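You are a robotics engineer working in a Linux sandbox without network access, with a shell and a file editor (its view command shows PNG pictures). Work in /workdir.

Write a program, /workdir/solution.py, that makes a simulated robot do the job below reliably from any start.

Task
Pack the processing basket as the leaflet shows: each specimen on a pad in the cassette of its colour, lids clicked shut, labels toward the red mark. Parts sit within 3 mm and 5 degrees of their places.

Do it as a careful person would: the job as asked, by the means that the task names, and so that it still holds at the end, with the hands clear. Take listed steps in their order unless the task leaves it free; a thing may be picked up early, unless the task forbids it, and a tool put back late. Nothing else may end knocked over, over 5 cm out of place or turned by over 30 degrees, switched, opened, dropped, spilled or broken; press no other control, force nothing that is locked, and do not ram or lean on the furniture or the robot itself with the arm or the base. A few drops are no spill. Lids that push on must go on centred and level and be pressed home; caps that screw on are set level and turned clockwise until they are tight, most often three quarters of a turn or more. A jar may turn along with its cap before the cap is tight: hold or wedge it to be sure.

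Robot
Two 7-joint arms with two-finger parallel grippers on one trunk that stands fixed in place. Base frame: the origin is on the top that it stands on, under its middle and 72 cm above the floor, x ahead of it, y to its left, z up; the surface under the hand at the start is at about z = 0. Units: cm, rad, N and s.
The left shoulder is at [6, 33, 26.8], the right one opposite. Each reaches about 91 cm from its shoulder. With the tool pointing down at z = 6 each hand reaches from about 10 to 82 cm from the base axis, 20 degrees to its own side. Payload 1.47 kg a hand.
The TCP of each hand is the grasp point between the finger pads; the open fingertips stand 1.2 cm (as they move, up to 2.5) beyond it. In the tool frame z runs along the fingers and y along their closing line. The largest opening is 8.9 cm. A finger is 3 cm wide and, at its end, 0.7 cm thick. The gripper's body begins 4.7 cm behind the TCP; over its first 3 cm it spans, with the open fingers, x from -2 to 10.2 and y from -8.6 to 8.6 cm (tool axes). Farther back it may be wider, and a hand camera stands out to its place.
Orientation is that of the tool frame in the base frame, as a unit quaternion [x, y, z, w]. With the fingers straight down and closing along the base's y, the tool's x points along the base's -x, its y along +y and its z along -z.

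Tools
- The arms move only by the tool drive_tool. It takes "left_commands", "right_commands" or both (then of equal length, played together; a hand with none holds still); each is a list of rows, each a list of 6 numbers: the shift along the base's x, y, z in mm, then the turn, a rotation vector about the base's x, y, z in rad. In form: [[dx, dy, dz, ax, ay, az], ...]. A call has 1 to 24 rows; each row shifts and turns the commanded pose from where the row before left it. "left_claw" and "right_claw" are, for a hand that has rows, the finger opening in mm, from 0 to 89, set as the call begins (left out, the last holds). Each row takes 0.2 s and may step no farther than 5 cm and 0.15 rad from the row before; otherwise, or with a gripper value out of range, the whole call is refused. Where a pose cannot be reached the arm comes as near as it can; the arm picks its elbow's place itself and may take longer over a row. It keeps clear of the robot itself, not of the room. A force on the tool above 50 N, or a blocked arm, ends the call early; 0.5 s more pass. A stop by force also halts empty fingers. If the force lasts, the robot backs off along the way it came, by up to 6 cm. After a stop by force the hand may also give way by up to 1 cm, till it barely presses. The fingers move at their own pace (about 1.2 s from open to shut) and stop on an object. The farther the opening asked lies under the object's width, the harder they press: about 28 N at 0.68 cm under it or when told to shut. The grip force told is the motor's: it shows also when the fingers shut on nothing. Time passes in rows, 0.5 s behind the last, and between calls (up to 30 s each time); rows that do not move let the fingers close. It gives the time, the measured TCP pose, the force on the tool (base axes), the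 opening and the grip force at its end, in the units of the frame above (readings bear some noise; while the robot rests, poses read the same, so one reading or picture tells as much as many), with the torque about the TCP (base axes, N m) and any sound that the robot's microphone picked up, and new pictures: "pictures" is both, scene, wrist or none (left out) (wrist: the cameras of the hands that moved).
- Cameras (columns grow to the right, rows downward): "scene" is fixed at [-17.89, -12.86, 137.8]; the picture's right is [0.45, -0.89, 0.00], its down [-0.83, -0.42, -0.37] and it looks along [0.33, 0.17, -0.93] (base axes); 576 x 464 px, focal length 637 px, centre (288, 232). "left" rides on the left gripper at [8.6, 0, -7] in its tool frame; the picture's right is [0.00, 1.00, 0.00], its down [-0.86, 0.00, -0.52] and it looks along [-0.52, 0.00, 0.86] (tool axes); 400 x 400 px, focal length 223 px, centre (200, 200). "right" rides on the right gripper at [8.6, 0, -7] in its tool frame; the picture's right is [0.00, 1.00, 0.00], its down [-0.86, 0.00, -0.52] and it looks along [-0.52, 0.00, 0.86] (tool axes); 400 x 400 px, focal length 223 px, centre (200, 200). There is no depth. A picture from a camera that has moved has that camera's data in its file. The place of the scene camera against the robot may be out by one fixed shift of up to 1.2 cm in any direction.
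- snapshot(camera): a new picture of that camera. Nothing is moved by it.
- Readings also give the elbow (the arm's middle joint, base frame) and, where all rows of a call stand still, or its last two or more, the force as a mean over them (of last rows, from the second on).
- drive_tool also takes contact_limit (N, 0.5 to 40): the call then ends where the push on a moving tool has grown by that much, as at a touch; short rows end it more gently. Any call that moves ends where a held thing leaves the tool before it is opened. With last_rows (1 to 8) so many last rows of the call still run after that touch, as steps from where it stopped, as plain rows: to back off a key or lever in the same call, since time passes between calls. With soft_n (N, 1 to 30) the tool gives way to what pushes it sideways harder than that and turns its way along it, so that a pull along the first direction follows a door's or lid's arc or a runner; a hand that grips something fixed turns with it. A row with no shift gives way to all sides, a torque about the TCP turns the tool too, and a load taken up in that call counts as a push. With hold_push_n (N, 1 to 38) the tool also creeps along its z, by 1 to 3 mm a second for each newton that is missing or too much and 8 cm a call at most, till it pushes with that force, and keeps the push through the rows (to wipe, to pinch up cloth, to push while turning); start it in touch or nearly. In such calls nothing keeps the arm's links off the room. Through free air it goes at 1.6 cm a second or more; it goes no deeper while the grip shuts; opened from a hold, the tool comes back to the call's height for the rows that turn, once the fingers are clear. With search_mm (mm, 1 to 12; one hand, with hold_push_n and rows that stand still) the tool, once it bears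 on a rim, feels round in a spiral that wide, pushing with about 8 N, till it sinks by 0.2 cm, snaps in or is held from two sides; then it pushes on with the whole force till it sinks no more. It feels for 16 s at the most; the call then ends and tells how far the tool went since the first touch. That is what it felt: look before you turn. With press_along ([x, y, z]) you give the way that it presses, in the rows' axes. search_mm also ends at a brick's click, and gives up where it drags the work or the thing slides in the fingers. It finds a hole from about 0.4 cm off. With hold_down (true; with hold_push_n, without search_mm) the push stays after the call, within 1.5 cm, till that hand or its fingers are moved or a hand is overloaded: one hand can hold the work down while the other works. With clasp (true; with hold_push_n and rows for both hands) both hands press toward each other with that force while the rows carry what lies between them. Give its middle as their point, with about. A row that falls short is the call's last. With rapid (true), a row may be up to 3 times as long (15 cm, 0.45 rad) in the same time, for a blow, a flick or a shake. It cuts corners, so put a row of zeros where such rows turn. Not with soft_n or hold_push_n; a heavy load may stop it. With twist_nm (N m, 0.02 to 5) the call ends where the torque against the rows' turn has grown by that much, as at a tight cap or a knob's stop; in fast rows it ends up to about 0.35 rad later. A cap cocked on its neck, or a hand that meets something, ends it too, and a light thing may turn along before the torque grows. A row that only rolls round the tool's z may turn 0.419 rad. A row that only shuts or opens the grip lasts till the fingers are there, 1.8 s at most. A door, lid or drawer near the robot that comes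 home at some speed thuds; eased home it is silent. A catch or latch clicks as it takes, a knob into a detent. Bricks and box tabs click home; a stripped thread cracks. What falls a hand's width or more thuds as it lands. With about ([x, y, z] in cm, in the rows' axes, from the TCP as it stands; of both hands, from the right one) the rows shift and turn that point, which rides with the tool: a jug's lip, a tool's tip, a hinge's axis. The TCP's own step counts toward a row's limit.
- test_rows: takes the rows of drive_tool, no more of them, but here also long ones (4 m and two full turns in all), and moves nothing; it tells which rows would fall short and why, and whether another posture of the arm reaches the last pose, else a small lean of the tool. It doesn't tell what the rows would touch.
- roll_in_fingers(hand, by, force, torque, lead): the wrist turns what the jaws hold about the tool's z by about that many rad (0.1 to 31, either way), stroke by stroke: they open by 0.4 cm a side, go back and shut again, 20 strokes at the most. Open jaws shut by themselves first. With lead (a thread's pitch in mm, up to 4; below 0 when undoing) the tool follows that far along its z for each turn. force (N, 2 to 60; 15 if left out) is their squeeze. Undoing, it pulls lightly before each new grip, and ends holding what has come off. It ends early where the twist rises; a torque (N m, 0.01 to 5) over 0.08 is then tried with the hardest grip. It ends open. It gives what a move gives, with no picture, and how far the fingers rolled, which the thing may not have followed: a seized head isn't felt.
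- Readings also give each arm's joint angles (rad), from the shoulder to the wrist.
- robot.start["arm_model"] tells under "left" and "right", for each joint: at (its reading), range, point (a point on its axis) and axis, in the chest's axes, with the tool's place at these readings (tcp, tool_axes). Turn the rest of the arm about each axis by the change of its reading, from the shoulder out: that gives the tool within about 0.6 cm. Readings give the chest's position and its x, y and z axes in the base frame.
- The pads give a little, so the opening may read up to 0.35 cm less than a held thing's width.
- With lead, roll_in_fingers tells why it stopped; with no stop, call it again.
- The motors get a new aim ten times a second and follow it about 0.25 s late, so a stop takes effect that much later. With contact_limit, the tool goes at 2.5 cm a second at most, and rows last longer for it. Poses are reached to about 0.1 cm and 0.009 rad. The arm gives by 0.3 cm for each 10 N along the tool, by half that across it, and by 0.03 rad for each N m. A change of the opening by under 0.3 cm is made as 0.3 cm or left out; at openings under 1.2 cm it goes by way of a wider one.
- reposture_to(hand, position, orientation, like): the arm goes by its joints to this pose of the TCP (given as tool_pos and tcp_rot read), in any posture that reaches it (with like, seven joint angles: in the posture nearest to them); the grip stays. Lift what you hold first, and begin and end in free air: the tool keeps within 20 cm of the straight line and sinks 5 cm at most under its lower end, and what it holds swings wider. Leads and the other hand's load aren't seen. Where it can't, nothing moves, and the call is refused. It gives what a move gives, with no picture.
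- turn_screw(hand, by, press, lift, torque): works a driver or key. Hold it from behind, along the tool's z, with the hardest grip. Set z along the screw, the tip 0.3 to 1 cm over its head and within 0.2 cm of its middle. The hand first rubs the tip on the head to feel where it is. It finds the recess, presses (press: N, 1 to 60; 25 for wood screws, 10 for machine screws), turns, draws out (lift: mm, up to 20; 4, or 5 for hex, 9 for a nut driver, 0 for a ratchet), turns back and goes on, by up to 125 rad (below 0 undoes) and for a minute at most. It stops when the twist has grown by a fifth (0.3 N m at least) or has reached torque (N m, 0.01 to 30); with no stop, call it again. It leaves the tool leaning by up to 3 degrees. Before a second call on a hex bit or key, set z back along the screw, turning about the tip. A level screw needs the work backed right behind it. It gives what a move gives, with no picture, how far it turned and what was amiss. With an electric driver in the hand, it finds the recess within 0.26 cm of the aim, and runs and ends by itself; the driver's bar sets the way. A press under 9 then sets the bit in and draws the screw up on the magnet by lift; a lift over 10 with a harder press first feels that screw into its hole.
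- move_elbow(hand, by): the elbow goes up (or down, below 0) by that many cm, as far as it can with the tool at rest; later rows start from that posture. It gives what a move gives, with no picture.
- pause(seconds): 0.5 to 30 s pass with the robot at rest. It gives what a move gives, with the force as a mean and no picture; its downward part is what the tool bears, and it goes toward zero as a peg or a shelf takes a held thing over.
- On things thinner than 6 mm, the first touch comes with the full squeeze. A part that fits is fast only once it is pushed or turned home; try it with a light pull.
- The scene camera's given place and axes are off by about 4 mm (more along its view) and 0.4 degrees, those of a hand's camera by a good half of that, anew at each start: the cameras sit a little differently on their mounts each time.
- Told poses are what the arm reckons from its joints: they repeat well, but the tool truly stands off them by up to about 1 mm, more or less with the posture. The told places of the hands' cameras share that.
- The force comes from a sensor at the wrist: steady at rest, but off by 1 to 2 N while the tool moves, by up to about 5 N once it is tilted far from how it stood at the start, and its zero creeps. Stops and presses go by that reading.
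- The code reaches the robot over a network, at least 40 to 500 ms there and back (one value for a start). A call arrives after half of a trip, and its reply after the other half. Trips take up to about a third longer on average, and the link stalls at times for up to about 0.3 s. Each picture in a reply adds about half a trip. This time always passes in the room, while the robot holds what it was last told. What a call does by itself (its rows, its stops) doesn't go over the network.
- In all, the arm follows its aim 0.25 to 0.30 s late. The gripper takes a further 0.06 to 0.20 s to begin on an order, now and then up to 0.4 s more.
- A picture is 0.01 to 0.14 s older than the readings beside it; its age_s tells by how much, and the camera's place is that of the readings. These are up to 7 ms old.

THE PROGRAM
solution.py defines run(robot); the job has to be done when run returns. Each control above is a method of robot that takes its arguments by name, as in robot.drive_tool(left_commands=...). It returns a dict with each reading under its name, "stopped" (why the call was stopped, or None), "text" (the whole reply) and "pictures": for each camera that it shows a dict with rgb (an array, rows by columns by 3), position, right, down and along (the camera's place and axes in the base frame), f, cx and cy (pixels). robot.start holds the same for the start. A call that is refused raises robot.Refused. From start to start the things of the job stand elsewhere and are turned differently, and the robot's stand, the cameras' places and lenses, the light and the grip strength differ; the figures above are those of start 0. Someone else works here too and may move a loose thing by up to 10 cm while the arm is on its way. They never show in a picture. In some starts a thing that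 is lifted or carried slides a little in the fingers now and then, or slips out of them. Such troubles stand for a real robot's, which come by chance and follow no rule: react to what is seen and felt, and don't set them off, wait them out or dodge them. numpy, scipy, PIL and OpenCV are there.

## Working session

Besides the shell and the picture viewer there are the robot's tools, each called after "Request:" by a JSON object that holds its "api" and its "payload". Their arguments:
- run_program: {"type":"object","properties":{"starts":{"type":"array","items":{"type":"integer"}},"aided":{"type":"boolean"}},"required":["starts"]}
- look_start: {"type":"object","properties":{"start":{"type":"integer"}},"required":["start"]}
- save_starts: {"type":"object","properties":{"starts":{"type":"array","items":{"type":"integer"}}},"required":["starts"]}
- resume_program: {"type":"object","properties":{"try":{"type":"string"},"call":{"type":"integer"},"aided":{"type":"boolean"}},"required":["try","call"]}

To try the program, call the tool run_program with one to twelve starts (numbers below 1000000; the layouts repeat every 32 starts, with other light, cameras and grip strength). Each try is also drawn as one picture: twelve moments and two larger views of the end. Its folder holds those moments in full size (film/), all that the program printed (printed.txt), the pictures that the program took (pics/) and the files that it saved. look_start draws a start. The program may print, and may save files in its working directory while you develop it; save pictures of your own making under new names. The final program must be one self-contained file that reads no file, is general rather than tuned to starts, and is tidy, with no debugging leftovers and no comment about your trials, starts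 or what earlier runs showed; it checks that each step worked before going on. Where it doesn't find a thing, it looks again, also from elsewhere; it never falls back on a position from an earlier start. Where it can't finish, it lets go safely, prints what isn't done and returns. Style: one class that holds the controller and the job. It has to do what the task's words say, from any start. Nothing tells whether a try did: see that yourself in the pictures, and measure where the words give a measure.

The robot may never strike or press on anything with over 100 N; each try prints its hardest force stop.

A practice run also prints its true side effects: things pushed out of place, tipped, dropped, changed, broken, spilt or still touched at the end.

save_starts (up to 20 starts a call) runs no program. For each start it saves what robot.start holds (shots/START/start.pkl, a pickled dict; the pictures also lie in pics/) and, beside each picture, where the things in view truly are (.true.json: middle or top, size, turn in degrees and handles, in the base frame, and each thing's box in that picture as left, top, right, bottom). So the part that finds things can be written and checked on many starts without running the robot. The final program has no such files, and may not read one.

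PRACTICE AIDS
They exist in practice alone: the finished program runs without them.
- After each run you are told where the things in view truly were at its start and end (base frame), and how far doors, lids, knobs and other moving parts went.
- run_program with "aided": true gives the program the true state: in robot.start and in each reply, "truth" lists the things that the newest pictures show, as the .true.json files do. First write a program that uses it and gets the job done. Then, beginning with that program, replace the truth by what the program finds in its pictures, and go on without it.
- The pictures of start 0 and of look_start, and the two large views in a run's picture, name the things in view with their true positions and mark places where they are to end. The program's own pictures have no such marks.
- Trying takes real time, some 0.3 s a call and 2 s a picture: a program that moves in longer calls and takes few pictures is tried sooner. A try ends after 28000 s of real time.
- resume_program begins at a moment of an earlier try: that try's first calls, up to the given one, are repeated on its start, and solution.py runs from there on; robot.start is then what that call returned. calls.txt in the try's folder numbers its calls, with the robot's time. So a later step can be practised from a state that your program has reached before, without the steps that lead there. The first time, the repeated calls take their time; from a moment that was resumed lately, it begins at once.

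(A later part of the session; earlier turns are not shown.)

View /tmp/l1.png

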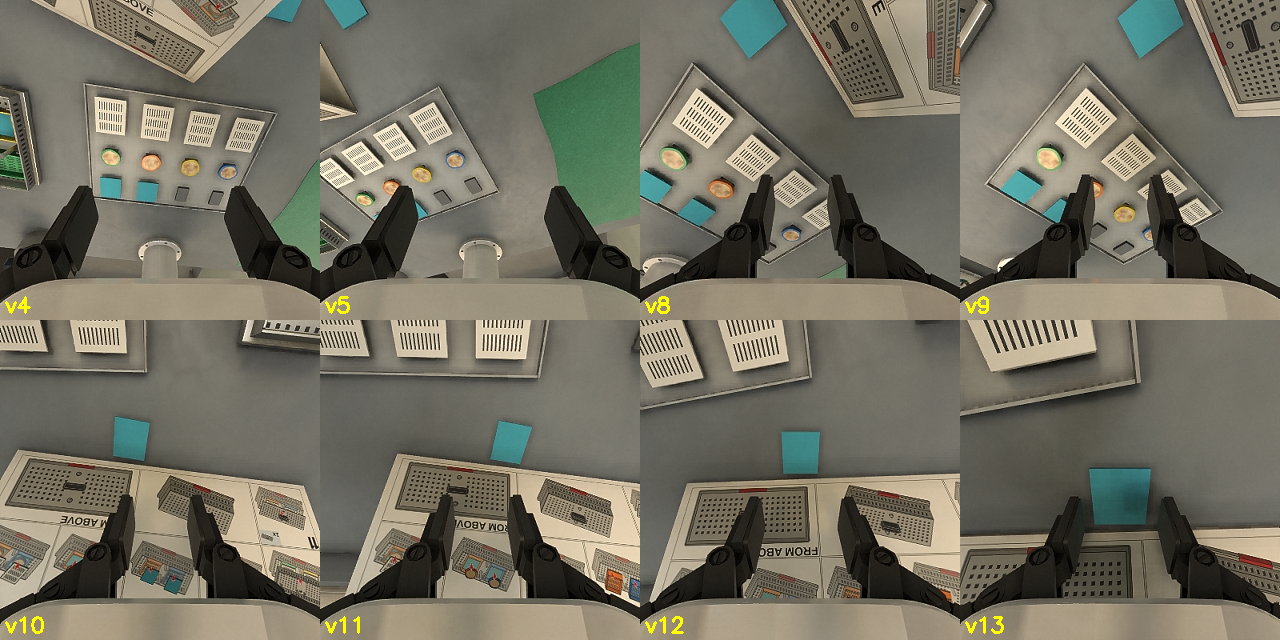

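```bash
cd /workdir; wc -l dev/main.py; sed -n 1,330p dev/main.py
```

```text
1574 dev/main.py
"""Packs the processing basket: two tiers of cassettes, each with pad, specimen and lid, then the cover.

Lengths are in cm, angles in rad. A pose is a 4x4 matrix; a part's frame lies in the middle of its underside.
"""
from contextlib import ExitStack, contextmanager, suppress
from itertools import islice, product, tee
from types import SimpleNamespace as Record

import cv2
import numpy as np
from numpy.linalg import inv, norm
from scipy.optimize import least_squares
from scipy.spatial.transform import Rotation


def frame(shift=(0, 0, 0), turn=(0, 0, 0)):
    pose = np.eye(4)
    pose[:3, :3] = cv2.Rodrigues(np.array(turn, float))[0]
    pose[:3, 3] = shift
    return pose


def upright(x, y, z, yaw=0.0):
    return frame((x, y, z), (0, 0, yaw))


def raised(pose, dz):
    return upright(0, 0, dz) @ pose


def at_height(pose, z):
    return raised(pose, z - pose[2, 3])


def levelled(pose):
    return upright(*pose[:3, 3], yaw_of(pose))


def carry(pose, points):
    return np.asarray(points) @ pose[:3, :3].T + pose[:3, 3]


def turn_of(pose):
    return Rotation.from_matrix(pose[:3, :3]).as_rotvec()


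def yaw_of(pose):
    return np.arctan2(-pose[0, 1], pose[1, 1])


def lean_of(tool):
    return turn_of(inv(levelled(tool) @ DOWN) @ tool)


def tilt_of(pose):
    return np.arccos(min(1.0, abs(pose[2, 2])))


def apart(a, b):
    return norm(a[:2, 3] - b[:2, 3])


def best_of(matches):
    """The pose of the best among (score, pose) matches."""
    return max(matches, key=lambda match: match[0])[1]


def distinct(matches, gap):
    """The (score, pose) matches that have no better one within the gap, the best first."""
    best = []
    for score, pose in sorted(matches, key=lambda match: -match[0]):
        if all(apart(pose, other) > gap for _, other in best):
            best.append((score, pose))
    return best


def wrap(angle, period=2 * np.pi):
    return (angle + period / 2) % period - period / 2


def finger_tip(opening):
    """How far the fingertips stand beyond the TCP: the fingers swing on 5.5 cm links."""
    return np.sqrt(5.5 ** 2 - (opening / 2 - 0.89) ** 2) - 3.0


def pierce(pose, boxes, points, rays):
    """For each box and each ray from a point: at which multiples of the ray it enters and leaves the box."""
    points, rays = carry(inv(pose), points), rays @ pose[:3, :3] + 1e-9
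    crossings = (boxes.reshape(-1, 1, 3, 2) - points[..., None]) / rays[..., None]
    return crossings.min(3).max(2), crossings.max(3).min(2)


def cuts(pose, boxes, points, ends):
    """Which of the lines from points to ends run through a box."""
    enter, leave = pierce(pose, boxes, points, ends - points)
    return ((enter < leave) & (leave > 0.004) & (enter < 1)).any(0)


def mirrored(*boxes):
    """Boxes (x0, x1, y0, y1, z0, z1) with their mirror images in x and y."""
    return sorted({(*sorted((a * x0, a * x1)), *sorted((b * y0, b * y1)), z0, z1)
                   for x0, x1, y0, y1, z0, z1 in boxes for a in (1, -1) for b in (1, -1)})


def holes(z):
    return [(side * (1.8 + 0.95 * i), 0.95 * j, z, 0.185, 0.185)
            for side in (-1, 1) for i in range(8) for j in range(-3, 4)]


def slots(y, z):
    return [(0.4 * i - 1.8, y + 1.8 * j, z, 0.075, 0.65) for i in range(10) for j in (-1, 0, 1)]


def rack(z):
    """Floor, walls and ribs of a tier whose floor lies at z."""
    return mirrored((-9.4, 9.4, -4.15, 4.15, z - 0.3, z - 0.02), (-9.4, 9.4, 3.85, 4.15, z, z + 2.25),
                    (9.1, 9.4, -4.15, 4.15, z, z + 2.25), (1.1, 1.4, 2.65, 3.85, z, z + 1.3),
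                    (6.8, 7.1, 2.65, 3.85, z, z + 1.3))


def shape(size, solids, marks=(), hull=(), cell=0.2, step=6, period=np.pi, noise=0.3):
    """solids hide what lies behind them, marks are dark (x, y, z, half x, half y), hull gives the coloured outline;
    cell and step (degrees) set the grain of the coarse search, period is the turn after which it fits again,
    noise is the scatter of its marks or outline in pixels."""
    return Record(size=np.array(size), solids=np.array(solids), marks=np.reshape(marks, (-1, 5)),
                  hull=np.reshape(hull, (-1, 3)), cell=cell, step=np.radians(step), period=period, noise=noise)


CASSETTE_SIDE = ((3.75, 0), (3.75, 1.7), (-2.45, 1.7), (-3.75, 0.35), (-3.75, 0))
RIM = [(1.87 * np.cos(a), 1.87 * np.sin(a)) for a in np.arange(24) * np.pi / 12]
SHAPES = {
    'basket': shape((18.8, 8.3, 4.0),
                    rack(1.8) + mirrored((-0.35, 0.35, 2.35, 3.05, 1.8, 7.7), (-9.9, 9.9, -4.8, 4.8, 0, 0.6)),
                    holes(1.8), cell=0.95 / 8, step=2),
    'tier': shape((18.8, 8.3, 2.6), rack(0.3), holes(0.3), cell=0.95 / 8, step=2),
    'cover': shape((18.8, 8.3, 2.8), [(-9.4, 9.4, -4.15, 4.15, 0, 0.28), (-2, 2, -0.65, 0.65, 0.3, 2.8)], holes(0.3),
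                   cell=0.95 / 8, step=2),
    'cassette': shape((5.2, 7.5, 1.7),
                      [(2.3, 2.6, -2.45, 3.75, 0, 1.7), (-2.6, -2.3, -2.45, 3.75, 0, 1.7),
                       (-2.6, 2.6, 3.45, 3.75, 0, 1.7), (-2.6, 2.6, -2.45, -2.15, 0, 1.7),
                       (-2.6, 2.6, -3.1, -2.45, 0, 1.0), (-2.6, 2.6, -3.75, 3.75, 0, 0.18)], slots(0.65, 0.2),
                      [(x, y, z) for x in (-2.6, 2.6) for y, z in CASSETTE_SIDE], period=2 * np.pi),
    'lid': shape((5.2, 6.2, 0.6), [(-2.6, 2.6, -3.1, 3.1, 0.2, 0.58)], slots(0, 0.63), cell=0.1, step=3),
    'pad': shape((4.4, 5.4, 0.4), [(-2.2, 2.2, -2.7, 2.7, 0, 0.4)],
                 hull=[(x, y, z) for x in (-2.2, 2.2) for y in (-2.7, 2.7) for z in (0.12, 0.4)], noise=0.5),
    'specimen': shape((3.8, 3.8, 0.7), [(-1.7, 1.7, -1.7, 1.7, 0, 0.7)],
                      hull=[(x, y, z) for x, y in RIM for z in (0, 0.7)], step=360, period=2 * np.pi, noise=1.5),
    'standing specimen': shape((0.7, 3.8, 3.8), [(-0.35, 0.35, -1.7, 1.7, 0, 3.8)],
                               hull=[(x, y, z + 1.9) for y, z in RIM for x in (-0.35, 0.35)], noise=0.8),
    'upturned cassette': shape((5.2, 7.5, 1.7), [(-2.6, 2.6, -3.75, 3.75, 0, 1.7)],
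                               hull=[(x, y, 1.7 - z) for x in (-2.6, 2.6) for y, z in CASSETTE_SIDE]),
    'upturned lid': shape((5.2, 6.2, 0.3), [(-2.6, 2.6, -3.1, 3.1, 0, 0.3)],
                          hull=[(x, y, 0.3) for x in (-2.6, 2.6) for y in (-3.1, 3.1)]),
}
UPTURNED = {'cassette': 'upturned cassette', 'lid': 'upturned lid'}
TUMBLED = {**UPTURNED, 'specimen': 'standing specimen'}

# Hue (typical, from, to) and saturation (from, to).
COLOURS = {'orange': (24, 8, 36, 0.5, 2), 'yellow': (48, 36, 72, 0.45, 2), 'green': (135, 75, 168, 0.22, 2),
           'teal': (191, 170, 203, 0.3, 2), 'blue': (214, 203, 240, 0.28, 2), 'red': (358, 335, 372, 0.4, 2),
           'tan': (28, 8, 50, 0.17, 0.56)}

# across: the tool's yaw on the part; width and length of what the fingers hold; tips: fingertip height over the
# underside; room: extra opening to come down with; squeeze: opening asked under the width; rests: heights of the
# table, a tray and the part's own stand; entry: height over its place where it is still clear of the basket;
# play: height under which it has gone in; press: height of the face to press or slide it home by.
GRIPS = {
    'cassette': Record(across=np.pi / 2, width=5.2, length=7.5, tips=0.7, room=0.7, squeeze=0.7, rests=(0, 0.4),
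                       entry=2.9, play=1.1, press=0.2),
    'pad': Record(across=np.pi / 2, width=4.4, length=5.4, tips=0.15, room=1.0, squeeze=0.5, rests=(0, 0.4, 1.1),
                  entry=1.3, play=0.3, press=0.4),
    'specimen': Record(across=np.pi / 2, width=3.8, length=3.8, tips=0.25, room=1.2, squeeze=0.35,
                       rests=(0, 0.4, 0.9), entry=1.3, play=0.3, press=0.7),
    'lid': Record(across=np.pi / 2, width=5.2, length=6.2, tips=0.22, room=1.0, squeeze=0.7, rests=(0, 0.4, 1.1),
                  entry=1.3, play=0.3, press=0.7),
    'tier': Record(across=0, width=8.3, length=18.8, tips=1.1, room=0.6, squeeze=0.7, rests=(0, 0.4),
                   entry=4.6, play=3.0, press=0.3),
    'cover': Record(across=0, width=1.3, length=4.0, tips=1.1, room=1.4, squeeze=0.7, rests=(0, 0.4),
                    entry=2.0, play=0.7, press=2.8),
    'upturned cassette': Record(across=np.pi / 2, width=5.2, length=7.5, tips=0.7, room=1.0, squeeze=0.7,
                                rests=(0, 0.4), press=1.7),
    'upturned lid': Record(across=np.pi / 2, width=5.2, length=6.2, tips=0.05, room=1.0, squeeze=0.7,
                           rests=(0, 0.4, 1.1), press=0.3),
    'standing specimen': Record(across=np.pi / 2, width=0.7, length=3.8, tips=1.5, room=1.6, squeeze=0.25,
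                                rests=(0, 0.4), press=3.8),
}
INLAYS = ('pad', 'specimen')
PLATES = ('tier', 'cover')

# The leaflet's steps: kind, colour, and x and z of the place in the basket, whose red mark lies at -y.
# For what goes into or onto a cassette, z counts from that cassette's underside.
LEAFLET = [step
           for floor, colours, plate in ((1.8, ('yellow', 'green'), ('tier', None, 0, 4.0)),
                                         (4.3, ('blue', 'orange'), ('cover', None, 0, 6.6)))
           for step in [(kind, {'pad': 'teal', 'lid': None}.get(kind, colour), x, z)
                        for kind, z in (('cassette', floor), ('pad', 0.27), ('specimen', 0.67), ('lid', 1.4))
                        for colour, x in zip(colours, (-4.1, 4.1))] + [plate]]
CAVITY_Y = 0.65

HANDS = ('left', 'right')
DOWN = frame(turn=(0, np.pi, 0))
FLANK = ((0.7, 0), (1.1, 2.5), (1.5, 3.6), (2, 4.3), (2.6, 4.9), (3.2, 5.5), (3.8, 5.8))  # finger's back: out, up
TIPS = [(x, y, 2.5) for x in (-1.5, 1.5) for y in (-4, 4)]
BODY = [(x, y, -4.7) for x, y in ((10, -3), (10, 3), (-3, -7), (-3, 7))]  # corners of the gripper with its camera
NUDGES = [(0, 0)] + [(0.085 * ring * np.sin(a), 0.085 * ring * np.cos(a))
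                     for ring in (1, 2, 3) for half in np.arange(3 * ring) * np.pi / 3 / ring
                     for a in (half, half + np.pi)]
LEANS = (0, -0.2, 0.2, -0.35, 0.4, -0.6, 0.6, 0.8)
TRAVEL_Z = 13.0
BENCH = ((-31, 31), (-65, 43))  # the part of the table that is worked on: x and y about the middle between the trays
LEVEL = (1.0, 1.0, 0.06, 0.004, 0.004, 0.1)  # slack of a fit for what stands level at a known height
FIXED = (0.02, 0.02, 0.02, 0.004, 0.004, 0.004)
LOOSE = (1.0, 1.0, 0.6, 0.1, 0.1, 0.1)
ASKEW = (1.0, 1.0, 1.0, 0.3, 0.3, 0.3)


def part(kind, colour=None, pose=np.eye(4), astray=False, stuck=False):
    """astray: it may lie at any height and slant near the pose; stuck: it has to be taken away from there;
    lost: it was not found there; spots: where each hand could put it down; around: the loose parts next to it."""
    return Record(kind=kind, colour=colour, shape=SHAPES[kind], pose=pose, astray=astray, stuck=stuck, lost=False,
                  spots={}, around=[])


def traced(item):
    """A part as it is best fitted: by its marks if it has any, or else by its coloured outline."""
    return [part(item.kind, None if len(item.shape.marks) else item.colour)]


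def guises(kind, colour, pose=np.eye(4)):
    """The part right way up and, if it may look different after a fall, like that."""
    return [part(kind, colour, pose)] + ([part(TUMBLED[kind], colour or 'white', pose)] if kind in TUMBLED else [])


class Setback(Exception):
    """A step did not work."""


class BasketPacker:
    def __init__(self, robot):
        self.robot = robot
        self.state = dict(robot.start)
        self.arms = robot.start['arm_model']
        self.excess = dict.fromkeys(HANDS, 0.0)  # how far each hand truly stands over its told height
        self.aim = {hand: self.tool(hand) for hand in HANDS}
        self.mount = {hand: np.eye(4) for hand in HANDS}
        self.parked = set()
        self.barred = {hand: [] for hand in HANDS}
        self.held = None                # the part in the fingers; its pose is in the tool frame
        self.clicked = False            # whether the part last taken has snapped home
        self.bench = None
        self.basket = None
        self.packed = [part('basket')]  # poses in the basket's frame, from the bottom up
        self.sightings = []             # loose parts as last seen
        self.tray_yaw = 0.0

    # ------------------------------------------------------------------ kinematics

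    @staticmethod
    def other(hand):
        return HANDS[hand == 'left']

    def tool(self, hand):
        told = frame(self.state[hand + '_tool_pos'], Rotation.from_quat(self.state[hand + '_tcp_rot']).as_rotvec())
        return raised(told, self.excess[hand])

    def width(self, hand):
        return self.state[hand + '_width']

    def joints(self, hand):
        return np.array(self.state[hand + '_joint angles'])

    def polar(self, hand, pose):
        """Distance and bearing of a pose from the hand's shoulder."""
        x, y = pose[:2, 3] - self.arms[hand]['point'][0][:2]
        return np.hypot(x, y), np.arctan2(y, x)

    def outward(self, hand, distance, bearing, z):
        """The tool pointing down at a place about the shoulder, its camera away from it."""
        x, y, _ = self.arms[hand]['point'][0]
        return upright(x, y, z, bearing) @ upright(distance, 0, 0, np.pi) @ DOWN

    def twist(self, hand, pose):
        return wrap(yaw_of(pose) - self.polar(hand, pose)[1] - np.pi)

    def roll_sense(self, hand):
        arm = self.arms[hand]
        return -np.sign(np.dot(arm['axis'][6], arm['tool_axes'][2]))

    def forward(self, hand, joints):
        arm = self.arms[hand]
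        link, points, axes = frame(self.state['chest position']), [], []
        for point, axis, angle in zip(arm['point'], arm['axis'], joints - arm['at']):
            points.append(carry(link, point))
            axes.append(link[:3, :3] @ axis)
            link = link @ frame(point, np.multiply(axis, angle)) @ frame(np.negative(point))
        tool = frame(arm['tcp'])
        tool[:3, :3] = np.transpose(arm['tool_axes'])
        return link @ tool, np.array(points), np.array(axes)

    def inverse(self, hand, pose, joints):
        """Joint angles for the pose near the given ones, or None. The elbow is drawn inward near the walls and
        where the arm is folded tight; with the wrist turned over it goes to the side that spares the forearm's roll."""
        low, high = np.transpose(self.arms[hand]['range']) + [[0.02], [-0.02]]
        joints, wrist = np.clip(joints, low, high), self.wrist(joints)
        distance, bearing = self.polar(hand, pose)
        aside = upright(0, 0, 0, bearing)[:3, 1] * (wrist or -1) * self.roll_sense(hand)
        for count in range(40):
            tool, points, axes = self.forward(hand, joints)
            offset = (points[3] - points[0]) @ aside
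            lack = 10 - distance / 9 - offset if wrist else max(self.bulge(hand, points, axes), 22 - distance - offset)
            error = np.r_[(pose - tool)[:3, 3] / 30, turn_of(pose @ inv(tool)), lack / 30]
            if abs(error[:6]).max() < 2e-3:
                return joints
            elbow = np.cross(axes, points[3] - points) @ aside * (np.arange(7) < 3) * (count < 7 and lack != 0)
            jacobian = np.c_[np.cross(axes, tool[:3, 3] - points) / 30, axes, elbow / 30].T
            for _ in range(2):
                step = jacobian.T @ np.linalg.solve(jacobian @ jacobian.T + 1e-4 * np.eye(7), error)
                jacobian = jacobian * ~((joints <= low) & (step < 0) | (joints >= high) & (step > 0))
            joints = np.clip(joints + step / max(1, 2 * abs(step).max()), low, high)
        return None

    def posture(self, hand, pose, wrist):
        """Joint angles with the elbow up, or None. wrist is 0 for the usual posture and 1 or -1 for those
        with the wrist turned over, which reach closer to the shoulder."""
        sense, (distance, bearing) = self.roll_sense(hand), self.polar(hand, pose)
        aside = wrist * min(distance / 13, 2.6)
        seed = (aside - sense * bearing, -0.5 * abs(wrist), -aside, 2.3, 2.6 * wrist, -0.8 if wrist else 0.8)
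        roll = wrap(sense * (yaw_of(pose) - yaw_of(self.forward(hand, np.r_[seed, 0])[0])))
        for last in (roll, -roll)[:1 + (abs(roll) > 2.7)]:
            joints = self.inverse(hand, pose, seed + (last,))
```

```bash
cd /workdir; sed -n 330,720p dev/main.py
```

```text
            joints = self.inverse(hand, pose, seed + (last,))
            if joints is not None and self.wrist(joints) == wrist:
                return joints
        return None

    @staticmethod
    def wrist(joints):
        return int(np.sign(joints[4])) if joints[5] < 0 else 0

    def plans(self, hand, poses):
        """(strain, joint angles at the first pose) for each posture that serves all the poses, the easiest first.
        The wrist never turns over with a part in the fingers."""
        plans, now = [], self.wrist(self.joints(hand))
        for wrist in (now,) if self.held else (0, 1, -1):
            postures = [self.posture(hand, pose, wrist) for pose in poses]
            if all(joints is not None for joints in postures):
                strain = max(3 * abs(np.sin(joints[4] - 2.6 * wrist)) + 3 * max(0, 1.2 - joints[3])
                             + 4 * (abs(joints[0]) > 2.9) + (abs(joints[6]) > 2.9)
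                             + self.bulge(hand, *self.forward(hand, joints)[1:]) / 3 for joints in postures)
                plans.append((strain + 0.8 * abs(wrist) + 0.2 * (wrist != now), postures[0]))
        return sorted(plans, key=lambda plan: plan[0])

    def overhang(self, pose, points=((0, 0, 0), (10, 0, -6))):
        """How far points in a frame, or else the tool and its camera, stand out beyond the trays toward the walls."""
        return max(0, (carry(inv(self.bench) @ pose, points)[:, :2] - (40, 43)).max())

    def bulge(self, hand, points, axes):
        """The overhang of the elbow's housing, which sits on the arm's outer side."""
        return self.overhang(np.eye(4), [points[3] + 6.5 * self.roll_sense(hand) * axes[3]])

    def intrusion(self, pose):
        """How far the gripper reaches into the room of the leaflet, which stands leaning back behind the trays."""
        x, y, z = carry(inv(self.bench) @ pose, TIPS + BODY).T
        return (x - 24.5 - 0.45 * z)[(y > -43) & (z < 28)].max(initial=0)

    def drawn_back(self, pose):
        """The tool moved toward the trays until it is clear of the leaflet."""
        return frame(-self.intrusion(pose) * self.bench[:3, 0]) @ pose

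    def crowding(self, hand, pose):
        """How near the tool comes to the robot and to what stands around; its camera is best on the robot's side."""
        own, other = (self.arms[side]['point'][0][:2] for side in (hand, self.other(hand)))
        back, camera = carry(pose, [(0, y, -8.5) for y in (0, -3, 3)])[:, :2], carry(pose, (10, 0, -6))[:2]
        lowest = carry(pose, BODY)[:, 2].min()
        room = min(norm(camera - post) for post in ((0, 0), own))
        shoulder, trunk = (norm(back - post, axis=1).min() for post in (own, (0, 0)))
        if min(shoulder - 12.9, trunk - 7, norm(back[0] - other) - 18, room - 9, lowest - 2.5) < 0 or pose[2, 2] > -0.6:
            return np.inf
        return ((max(0, 17 - room) + max(0, 28 - norm(back[0] - other))) / 2 + max(0, norm(back[0] - own) - 45) / 6
                + self.overhang(pose) / 2 + self.intrusion(pose) + norm(camera) / 50 + 6 * tilt_of(pose) ** 2)

    def strain(self, hand, *poses):
        """How awkward it is for the hand to serve the poses with one posture."""
        crowding = sum(self.crowding(hand, pose) for pose in poses)
        plans = crowding < np.inf and self.plans(hand, poses)
        return crowding + plans[0][0] if plans else np.inf

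    # ------------------------------------------------------------------ motion

    @staticmethod
    def between(start, goal, step=3.5):
        """Poses along a straight line."""
        shift, turn = (goal - start)[:3, 3], turn_of(goal @ inv(start))
        count = max(1, int(np.ceil(max(norm(shift) / step, norm(turn) / 0.14))))
        return [frame(start[:3, 3] + shift * k, turn * k) @ frame(turn=turn_of(start))
                for k in np.arange(1, count + 1) / count]

    def rows(self, hand, path):
        return [np.r_[(b - a)[:3, 3] * 10, turn_of(b @ inv(a))].tolist() for a, b in zip([self.aim[hand]] + path, path)]

    def arrive(self, hand, reply, goal):
        """Takes in the reply to a move; False if it ended early."""
        self.state.update(reply)
        self.clicked |= 'snap' in (reply.get('heard') or '')
        self.parked.discard(hand)
        whole = not reply['stopped'] and 'short' not in reply['text']
        self.aim[hand] = goal if whole and goal is not None else self.tool(hand)
        self.check_hold(hand)
        return whole

    def drive(self, hand, path, **options):
        for first in range(0, len(path), 24):
            piece = path[first:first + 24]
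            reply = self.robot.drive_tool(**{hand + '_commands': self.rows(hand, piece)}, **options)
            if not self.arrive(hand, reply, None if 'hold_push_n' in options else piece[-1]):
                return False
        return True

    def move(self, hand, *goals, step=3.5):
        path = [pose for a, b in zip((self.aim[hand], *goals), goals) for pose in self.between(a, b, step)]
        if not self.drive(hand, path + path[-1:]) and self.state['stopped']:
            raise Setback(f'the {hand} hand was stopped on its way')

    def feel(self, hand, goal, step=0.1, force=3):
        """Moves slowly to the goal; True if something is touched before, twice at the same place."""
        touched = None
        while not self.drive(hand, self.between(self.aim[hand], goal, step), contact_limit=force):
            left = norm((goal - self.tool(hand))[:3, 3])
            if touched is not None and left > touched - 0.15:
                return True
            touched = left
        return False

    def set_opening(self, hand, opening):
        if abs(self.width(hand) - min(8.9, opening)) > 0.15:
            self.drive(hand, [self.aim[hand]], **{hand + '_claw': min(89.0, opening * 10)})

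    def reachable(self, hand, path):
        rows = self.rows(hand, path)
        return not rows or 'fall short' not in self.robot.test_rows(**{hand + '_commands': rows})['text']

    def swing(self, hand, joints, goal=None):
        """Goes straight by the joints; False if that is refused or was blocked before."""
        if any(norm((joints - barred)[:6]) < 0.2 for barred in self.barred[hand]):
            return False
        goal = self.forward(hand, joints)[0] if goal is None else goal
        position = goal[:3, 3] - (0, 0, self.excess[hand])
        try:
            reply = self.robot.reposture_to(hand=hand, position=position.tolist(), like=joints.tolist(),
                                            orientation=Rotation.from_matrix(goal[:3, :3]).as_quat().tolist())
        except self.robot.Refused:
            return False
        before = self.joints(hand)
        if not self.arrive(hand, reply, goal):
            if 'blocked' in reply['text']:
                self.barred[hand].append(joints)
                self.swing(hand, before)
            raise Setback(f'the {hand} hand was stopped on its way')
        return True

    def route(self, hand, start, end, depth=4):
        """Joint angles to pass between two postures, so that the tool does not tip, sink or meet the leaflet."""
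        poses = [self.forward(hand, joints)[0] for joints in np.linspace(start, end, 5)]
        course = np.array([(*lean_of(pose), pose[2, 3]) for pose in poses])
        even = np.linspace(course[0], course[-1], 5)
        if depth and (norm((course - even)[:, :3], axis=1).max() > (0.025 if self.held else 0.1)
                      or course[:, 3].min() < even[:, 3].min() - 0.5 or max(map(self.intrusion, poses[1:-1])) > 0.7):
            level = at_height(levelled(poses[2]), max(course[2, 3], even[2, 3])) @ DOWN @ frame(turn=even[2, :3])
            if (middle := self.inverse(hand, self.drawn_back(level), (start + end) / 2)) is not None:
                return self.route(hand, start, middle, depth - 1) + [middle] + self.route(hand, middle, end, depth - 1)
        return []

    def glide(self, hand, joints, goal=None):
        return all(self.swing(hand, way) for way in self.route(hand, self.joints(hand), joints)) \
            and self.swing(hand, joints, goal)

    def turn_wrist(self, hand, wrist):
        """Changes the wrist's posture in small steps near the shoulder, where the tool has room to swing."""
        while (now := self.wrist(self.joints(hand))) != wrist:
            gate = self.outward(hand, 22, np.clip(self.polar(hand, self.aim[hand])[1], -0.4, 0.4), TRAVEL_Z + 3)
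            ends = [self.posture(hand, gate, side) for side in (now, 0 if now else wrist)]
            if not (self.glide(hand, ends[0]) and all(self.swing(hand, way) for way in np.linspace(*ends, 4)[1:])):
                return False
        return True

    def stand_off(self, hand, joints):
        """For a posture that leans or is close to the shoulder, goes to an upright one in which the hand can turn."""
        pose = self.forward(hand, joints)[0]
        distance, bearing = self.polar(hand, pose)
        if distance < 20 or tilt_of(pose) > 0.3:
            clear = self.outward(hand, np.clip(distance, 23, 52), bearing, pose[2, 3])
            if (joints := self.inverse(hand, clear @ upright(0, 0, 0, -self.twist(hand, pose)), joints)) is not None:
                self.glide(hand, joints)

    def above(self, pose, least=0):
        """The tool drawn back along its axis until it is clear of everything."""
        height = TRAVEL_Z + 5 * tilt_of(pose) + 2 * bool(self.held and self.held.kind in PLATES)
        return pose @ upright(0, 0, -max(least, (height - pose[2, 3]) / np.cos(tilt_of(pose))))

    def centred(self, hand, pose):
        """The tool, turned as it is, at the position of a pose."""
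        return frame((pose - self.aim[hand])[:3, 3]) @ self.aim[hand]

    def rise(self, hand, least=0):
        goal = self.above(self.aim[hand], least)
        if goal[2, 3] > self.aim[hand][2, 3] + 0.2:
            self.move(hand, goal)

    def travel(self, hand, goal, then=(), later=()):
        """Goes to a pose above everything, in a posture that also serves for the poses that follow then and later."""
        for _, joints in self.plans(hand, [goal, *then, *later]):
            self.rise(hand)
            if abs(joints - self.joints(hand))[4:].max() > 0.8:
                self.stand_off(hand, self.joints(hand))
                if not self.turn_wrist(hand, self.wrist(joints)):
                    continue
                self.stand_off(hand, joints)
            if self.glide(hand, joints, goal) and self.reachable(hand, list(then)):
                return True
        return False

    def park(self, hand):
        """Takes the hand as far to its own side as the walls allow."""
        if hand not in self.parked:
            side = 1 if hand == 'left' else -1
            poses = [self.outward(hand, 26, side * bearing, 30) for bearing in np.arange(0.5, -0.6, -0.1)]
            self.travel(hand, min(poses, key=self.overhang))
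            self.parked.add(hand)

    def make_way(self, hand):
        self.park(self.other(hand))

    # ------------------------------------------------------------------ pictures

    def look(self, camera):
        """A white-balanced picture with maps of its dark marks and its colours."""
        picture = self.robot.snapshot(camera=camera)['pictures'][camera]
        rgb = picture['rgb'].astype('f4') + 1
        level = rgb.mean(2)
        rgb /= np.median((rgb / level[..., None])[(level > 45) & (level < 235)], 0)
        rgb = cv2.GaussianBlur(rgb, (0, 0), 0.5)
        grey = rgb.mean(2)
        band = cv2.GaussianBlur(grey, (0, 0), 3) - grey
        dark = band / np.sqrt(cv2.GaussianBlur(band ** 2, (0, 0), 5) + (2 + 0.03 * grey) ** 2)
        pale = cv2.morphologyEx(np.log(rgb.min(2) + 10), cv2.MORPH_OPEN, np.ones((13, 13)))
        maps = {'grey': grey, 'dark': np.clip(dark, -1.5, 1.5), 'white': np.maximum(2.5 * (pale - np.median(pale)), 0)}
        hue, saturation, value = cv2.split(cv2.cvtColor(cv2.GaussianBlur(rgb, (0, 0), 0.6), cv2.COLOR_RGB2HSV))
        for name, (_, low, high, least, most) in COLOURS.items():
            vivid = np.clip(np.minimum(saturation - least, most - saturation) * 10 + 0.5, 0, 1)
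            maps[name] = ((hue - low) % 360 < high - low) * (value > 22) * vivid
        axes = np.transpose([picture['right'], picture['down'], picture['along']])
        told = raised(frame(picture['position'], Rotation.from_matrix(axes).as_rotvec()), self.excess.get(camera, 0))
        lens = np.array([[picture['f'], 0, picture['cx'] - 0.5], [0, picture['f'], picture['cy'] - 0.5], [0, 0, 1]])
        view = Record(rgb=rgb, maps=maps, told=told, eye=told, lens=lens)
        if camera in HANDS:
            half, tip = self.width(camera) / 2, finger_tip(self.width(camera))
            fingers = mirrored((-1.5, 1.5, half - 0.1, half + 1.1, tip - 5, tip), (-2, 2, half + 0.4, 8, -6, tip - 3.2))
            view.eye, view.tool = told @ self.mount[camera], self.tool(camera)
            view.gripper = np.array(fingers + [(-2, 6.8, -9, 9, -9, -6.6)])
        return view

    @staticmethod
    def project(view, points):
        seen = carry(inv(view.eye), points) @ view.lens.T
        return seen[..., :2] / np.maximum(seen[..., 2:], 1e-3)

    def sample(self, view, image, points):
        pixels = self.project(view, points).astype('f4').reshape(len(points), -1, 2)
        return cv2.remap(image, pixels, None, cv2.INTER_LINEAR).reshape(points.shape[:-1])

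    def visible(self, view, points, parts):
        """Which points lie in the picture, hidden neither by the parts nor by the gripper."""
        pixels = self.project(view, points)
        seen = ((pixels > 3) & (pixels < np.array(view.rgb.shape[1::-1]) - 4)).all(1)
        for pose, boxes in [(p.pose, p.shape.solids) for p in parts] + [(view.tool, view.gripper)]:
            seen &= ~cuts(pose, boxes, points, view.eye[:3, 3])
        return seen

    @staticmethod
    def placed(parts, pose):
        return [Record(**{**vars(p), 'pose': pose @ p.pose}) for p in parts]

    @staticmethod
    def template(parts, cell):
        """The look of a stack of parts from above: weights on the picture's maps, each at its height."""
        nx, ny = np.ceil((parts[0].shape.size[:2] / 2 + 0.9) / cell).astype(int)
        grid = np.dstack(np.meshgrid(np.arange(-nx, nx + 1) * cell, np.arange(-ny, ny + 1) * cell, 0))
        open_above, layers = np.ones(grid.shape[:2], bool), {}
        for p in reversed(parts):
            x, y, _ = np.moveaxis(carry(inv(p.pose), grid + [0, 0, p.pose[2, 3]]), 2, 0)
            length, breadth, height = p.shape.size
            ring = p.kind == 'specimen'
            outside = np.hypot(x, y) - length / 2 if ring else np.maximum(abs(x) - length / 2, abs(y) - breadth / 2)
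            if len(p.shape.marks) and cell < 0.15:
                ink = sum(np.clip((hx - abs(x - mx)) / cell + 0.5, 0, 1)
                          * np.clip((hy - abs(y - my)) / cell + 0.5, 0, 1) for mx, my, _, hx, hy in p.shape.marks)
                plate = open_above & (outside < (0 if p.kind == 'lid' else -0.4))
                if (ink * plate).sum() > 1:
                    key = 'dark', round(p.pose[2, 3] + p.shape.marks[0, 2], 1)
                    layers[key] = layers.get(key, 0) + (ink - ink[plate].mean()) * plate
            around = (outside > 0.3) & (outside < 0.9)
            for colour, low, high in ((p.colour, -0.45, 0), ('tan', -9, -0.5)) if ring else ((p.colour, -9, 0),):
                inside = open_above & (low < outside) & (outside < high)
                if colour and inside.sum() * cell ** 2 > 2:
                    key = colour, round(p.pose[2, 3] + 0.7 * height, 1)
                    layers[key] = layers.get(key, 0) + (inside / inside.sum() - around / around.sum()) * 4 / cell ** 2
            open_above &= outside > 0
        total = sum(weights[weights > 0].sum() for weights in layers.values())
        return [(name, z, (weights / total).astype('f4')) for (name, z), weights in layers.items()]

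    def search(self, views, parts, guess, radius, spread, count=1):
        """The best (score, pose) matches within radius and spread (rad) of the guess, in its plane.
        A narrow search is always fine enough to show holes and slots."""
        base = parts[0].shape
        cell, step = np.array([base.cell, base.step]) / (2 if radius < 2 and base.cell > 0.15 else 1)
        layers, reach, gap = self.template(parts, cell), int(radius / cell), max(3, 0.8 * base.size[:2].min())
        ny, nx = np.array(layers[0][2].shape) // 2 + reach
        matches = []
        for turn in np.arange(-int(spread / step), int(spread / step) + 1) * step:
            pose, scores = guess @ upright(0, 0, 0, turn), 0
            for name, z, weights in layers:
                plane = pose @ [[cell, 0, -nx * cell], [0, cell, -ny * cell], [0, 0, z], [0, 0, 1]]
                flat = sum(cv2.warpPerspective(view.maps[name], view.lens @ (inv(view.eye) @ plane)[:3],
                                               (2 * nx + 1, 2 * ny + 1), flags=cv2.INTER_LINEAR | cv2.WARP_INVERSE_MAP)
                           for view in views)
                scores = scores + cv2.matchTemplate(flat, weights, cv2.TM_CCORR) / len(views)
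            for _ in range(count):
                _, score, _, (u, v) = cv2.minMaxLoc(scores)
                matches.append((score, pose @ upright((u - reach) * cell, (v - reach) * cell, 0)))
                cv2.circle(scores, (u, v), int(gap / cell), -9, -1)
        return distinct(matches, gap)[:count]

    @staticmethod
    def tint(colour, against=None):
        """Weights on red, green and blue that show a colour and ignore grey and the colour against which it lies."""
        def chroma(name):
            rgb = cv2.cvtColor(np.float32([[[COLOURS[name][0], 1, 1]]]), cv2.COLOR_HSV2RGB)[0, 0]
            return (rgb - rgb.mean()) / norm(rgb - rgb.mean())
        if colour == 'white':
            return np.full(3, 1 / 3, 'f4')
        weights = chroma(colour)
        if against:
            weights = weights - max(0, weights @ chroma(against)) * chroma(against)
        return weights / (weights @ chroma(colour))

    def outline(self, view, p):
        """Points on a part's outline as the camera sees it, with the directions across and along it."""
        corners = carry(p.pose, p.shape.hull)
        ring = corners[cv2.convexHull(self.project(view, corners).astype('f4'), returnPoints=False)[:, 0]]
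        points, along = [], []
        for a, b in zip(ring, np.roll(ring, -1, 0)):
            count = int(norm(b - a) / 0.42)
            points += [a + (b - a) * (k + 0.5) / count for k in range(count)]
            along += [(b - a) / norm(b - a)] * count
        points, along = np.reshape(points, (-1, 3)), np.reshape(along, (-1, 3))
        across = np.cross(along, points - view.eye[:3, 3])
        across *= (np.sign(((points - corners.mean(0)) * across).sum(1)) / norm(across, axis=1))[:, None]
        return points, across, 0.12 * along

    def probe(self, view, image, points, across, along, half, span):
        """Scans across marks of a given half width, or across outlines (half = 0).

        Each row holds the expected point, the pixel where it was found, the picture's direction across it and a weight.
        """
        offsets = np.linspace(-span, span, 21)

        def profile(shift):
            lines = points[:, None] + across[:, None] * (offsets + shift)[:, None]
            return self.sample(view, image, lines[:, :, None] + along[:, None, None] * [[-1], [0], [1]]).mean(2)

        if half:
            light = profile(half + 0.07) + profile(-half - 0.07)
            contrast = (light - profile(half - 0.07) - profile(0.07 - half)) / (light.mean(1, keepdims=True) + 10)
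        else:
            inner = profile(-0.06)
            contrast = (inner - profile(0.06)) / (abs(np.percentile(inner, 75)) + 15)
        peak = contrast.argmax(1).clip(1, len(offsets) - 2)
        before, top, after = (contrast[np.arange(len(points)), peak + k] for k in (-1, 0, 1))
        nudge = np.clip((after - before) / (4 * top - 2 * before - 2 * after + 1e-6), -1, 1)
        found = points + across * (offsets[peak] + nudge * span / 10)[:, None]
        pixels = self.project(view, found)
        tangent = self.project(view, found + 0.1 * along) - pixels
        weight = (top >= np.maximum(before, after)) * (top > 0.05) * np.clip(top / max(np.median(top), 0.1), 0, 1)
        return np.c_[points, pixels, tangent[:, ::-1] * [1, -1] / norm(tangent, axis=1)[:, None], weight]

    def measure(self, view, parts, span, around, against):
        """Probes the outline of a single coloured part, or else the parts' visible marks."""
        rows = [np.zeros((0, 8))]
        for p in parts:
            marks = p.shape.marks
            if parts[0].colour:
                points, across, along = self.outline(view, p)
                seen = self.visible(view, points + 0.05 * across, around)
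                if seen.any():
                    rows.append(self.probe(view, view.rgb @ self.tint(p.colour, against), points[seen], across[seen],
                                           along[seen], 0, span))
            elif len(marks):
                points = carry(p.pose, marks[:, :3])
                for axis in (0, 1):
                    half, across = marks[0, 3 + axis], p.pose[None, :3, axis]
                    along = p.pose[None, :3, 1 - axis] * marks[0, 4 - axis] / 2
                    seen = np.all([self.visible(view, points + side * across * (half + 0.08), parts + around)
                                   for side in (1, -1)], 0)
                    if seen.any():
                        rows.append(self.probe(view, view.maps['grey'], points[seen], across, along, half,
                                               min(span, 2.5 * half)))
        return np.vstack(rows)

    def fit(self, views, parts, pose, slack, around=(), against=None):
        """Refines a pose by robust least squares; slack is how far it may shift and turn in its own axes.

        The result has the pose, and the count and share of the probes that agree with it.
        """
        rough = parts[0].kind == 'specimen'
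        noise, slack = parts[0].shape.noise, np.r_[slack, 0.03 if rough else 1e-5]
        slack[3:] *= (0.2, 0.2, 0.01, 1) if rough else 1
        start, change = pose, np.zeros(7)
        for span in (0.5, 0.35, 0.2, 0.2) if parts[0].colour else (0.28, 0.2):
            found = [self.measure(view, self.placed(parts, pose), span, list(around), against) for view in views]
            local = [carry(inv(pose), rows[:, :3]) for rows in found]
            weight = np.concatenate([rows[:, 7] for rows in found])
```

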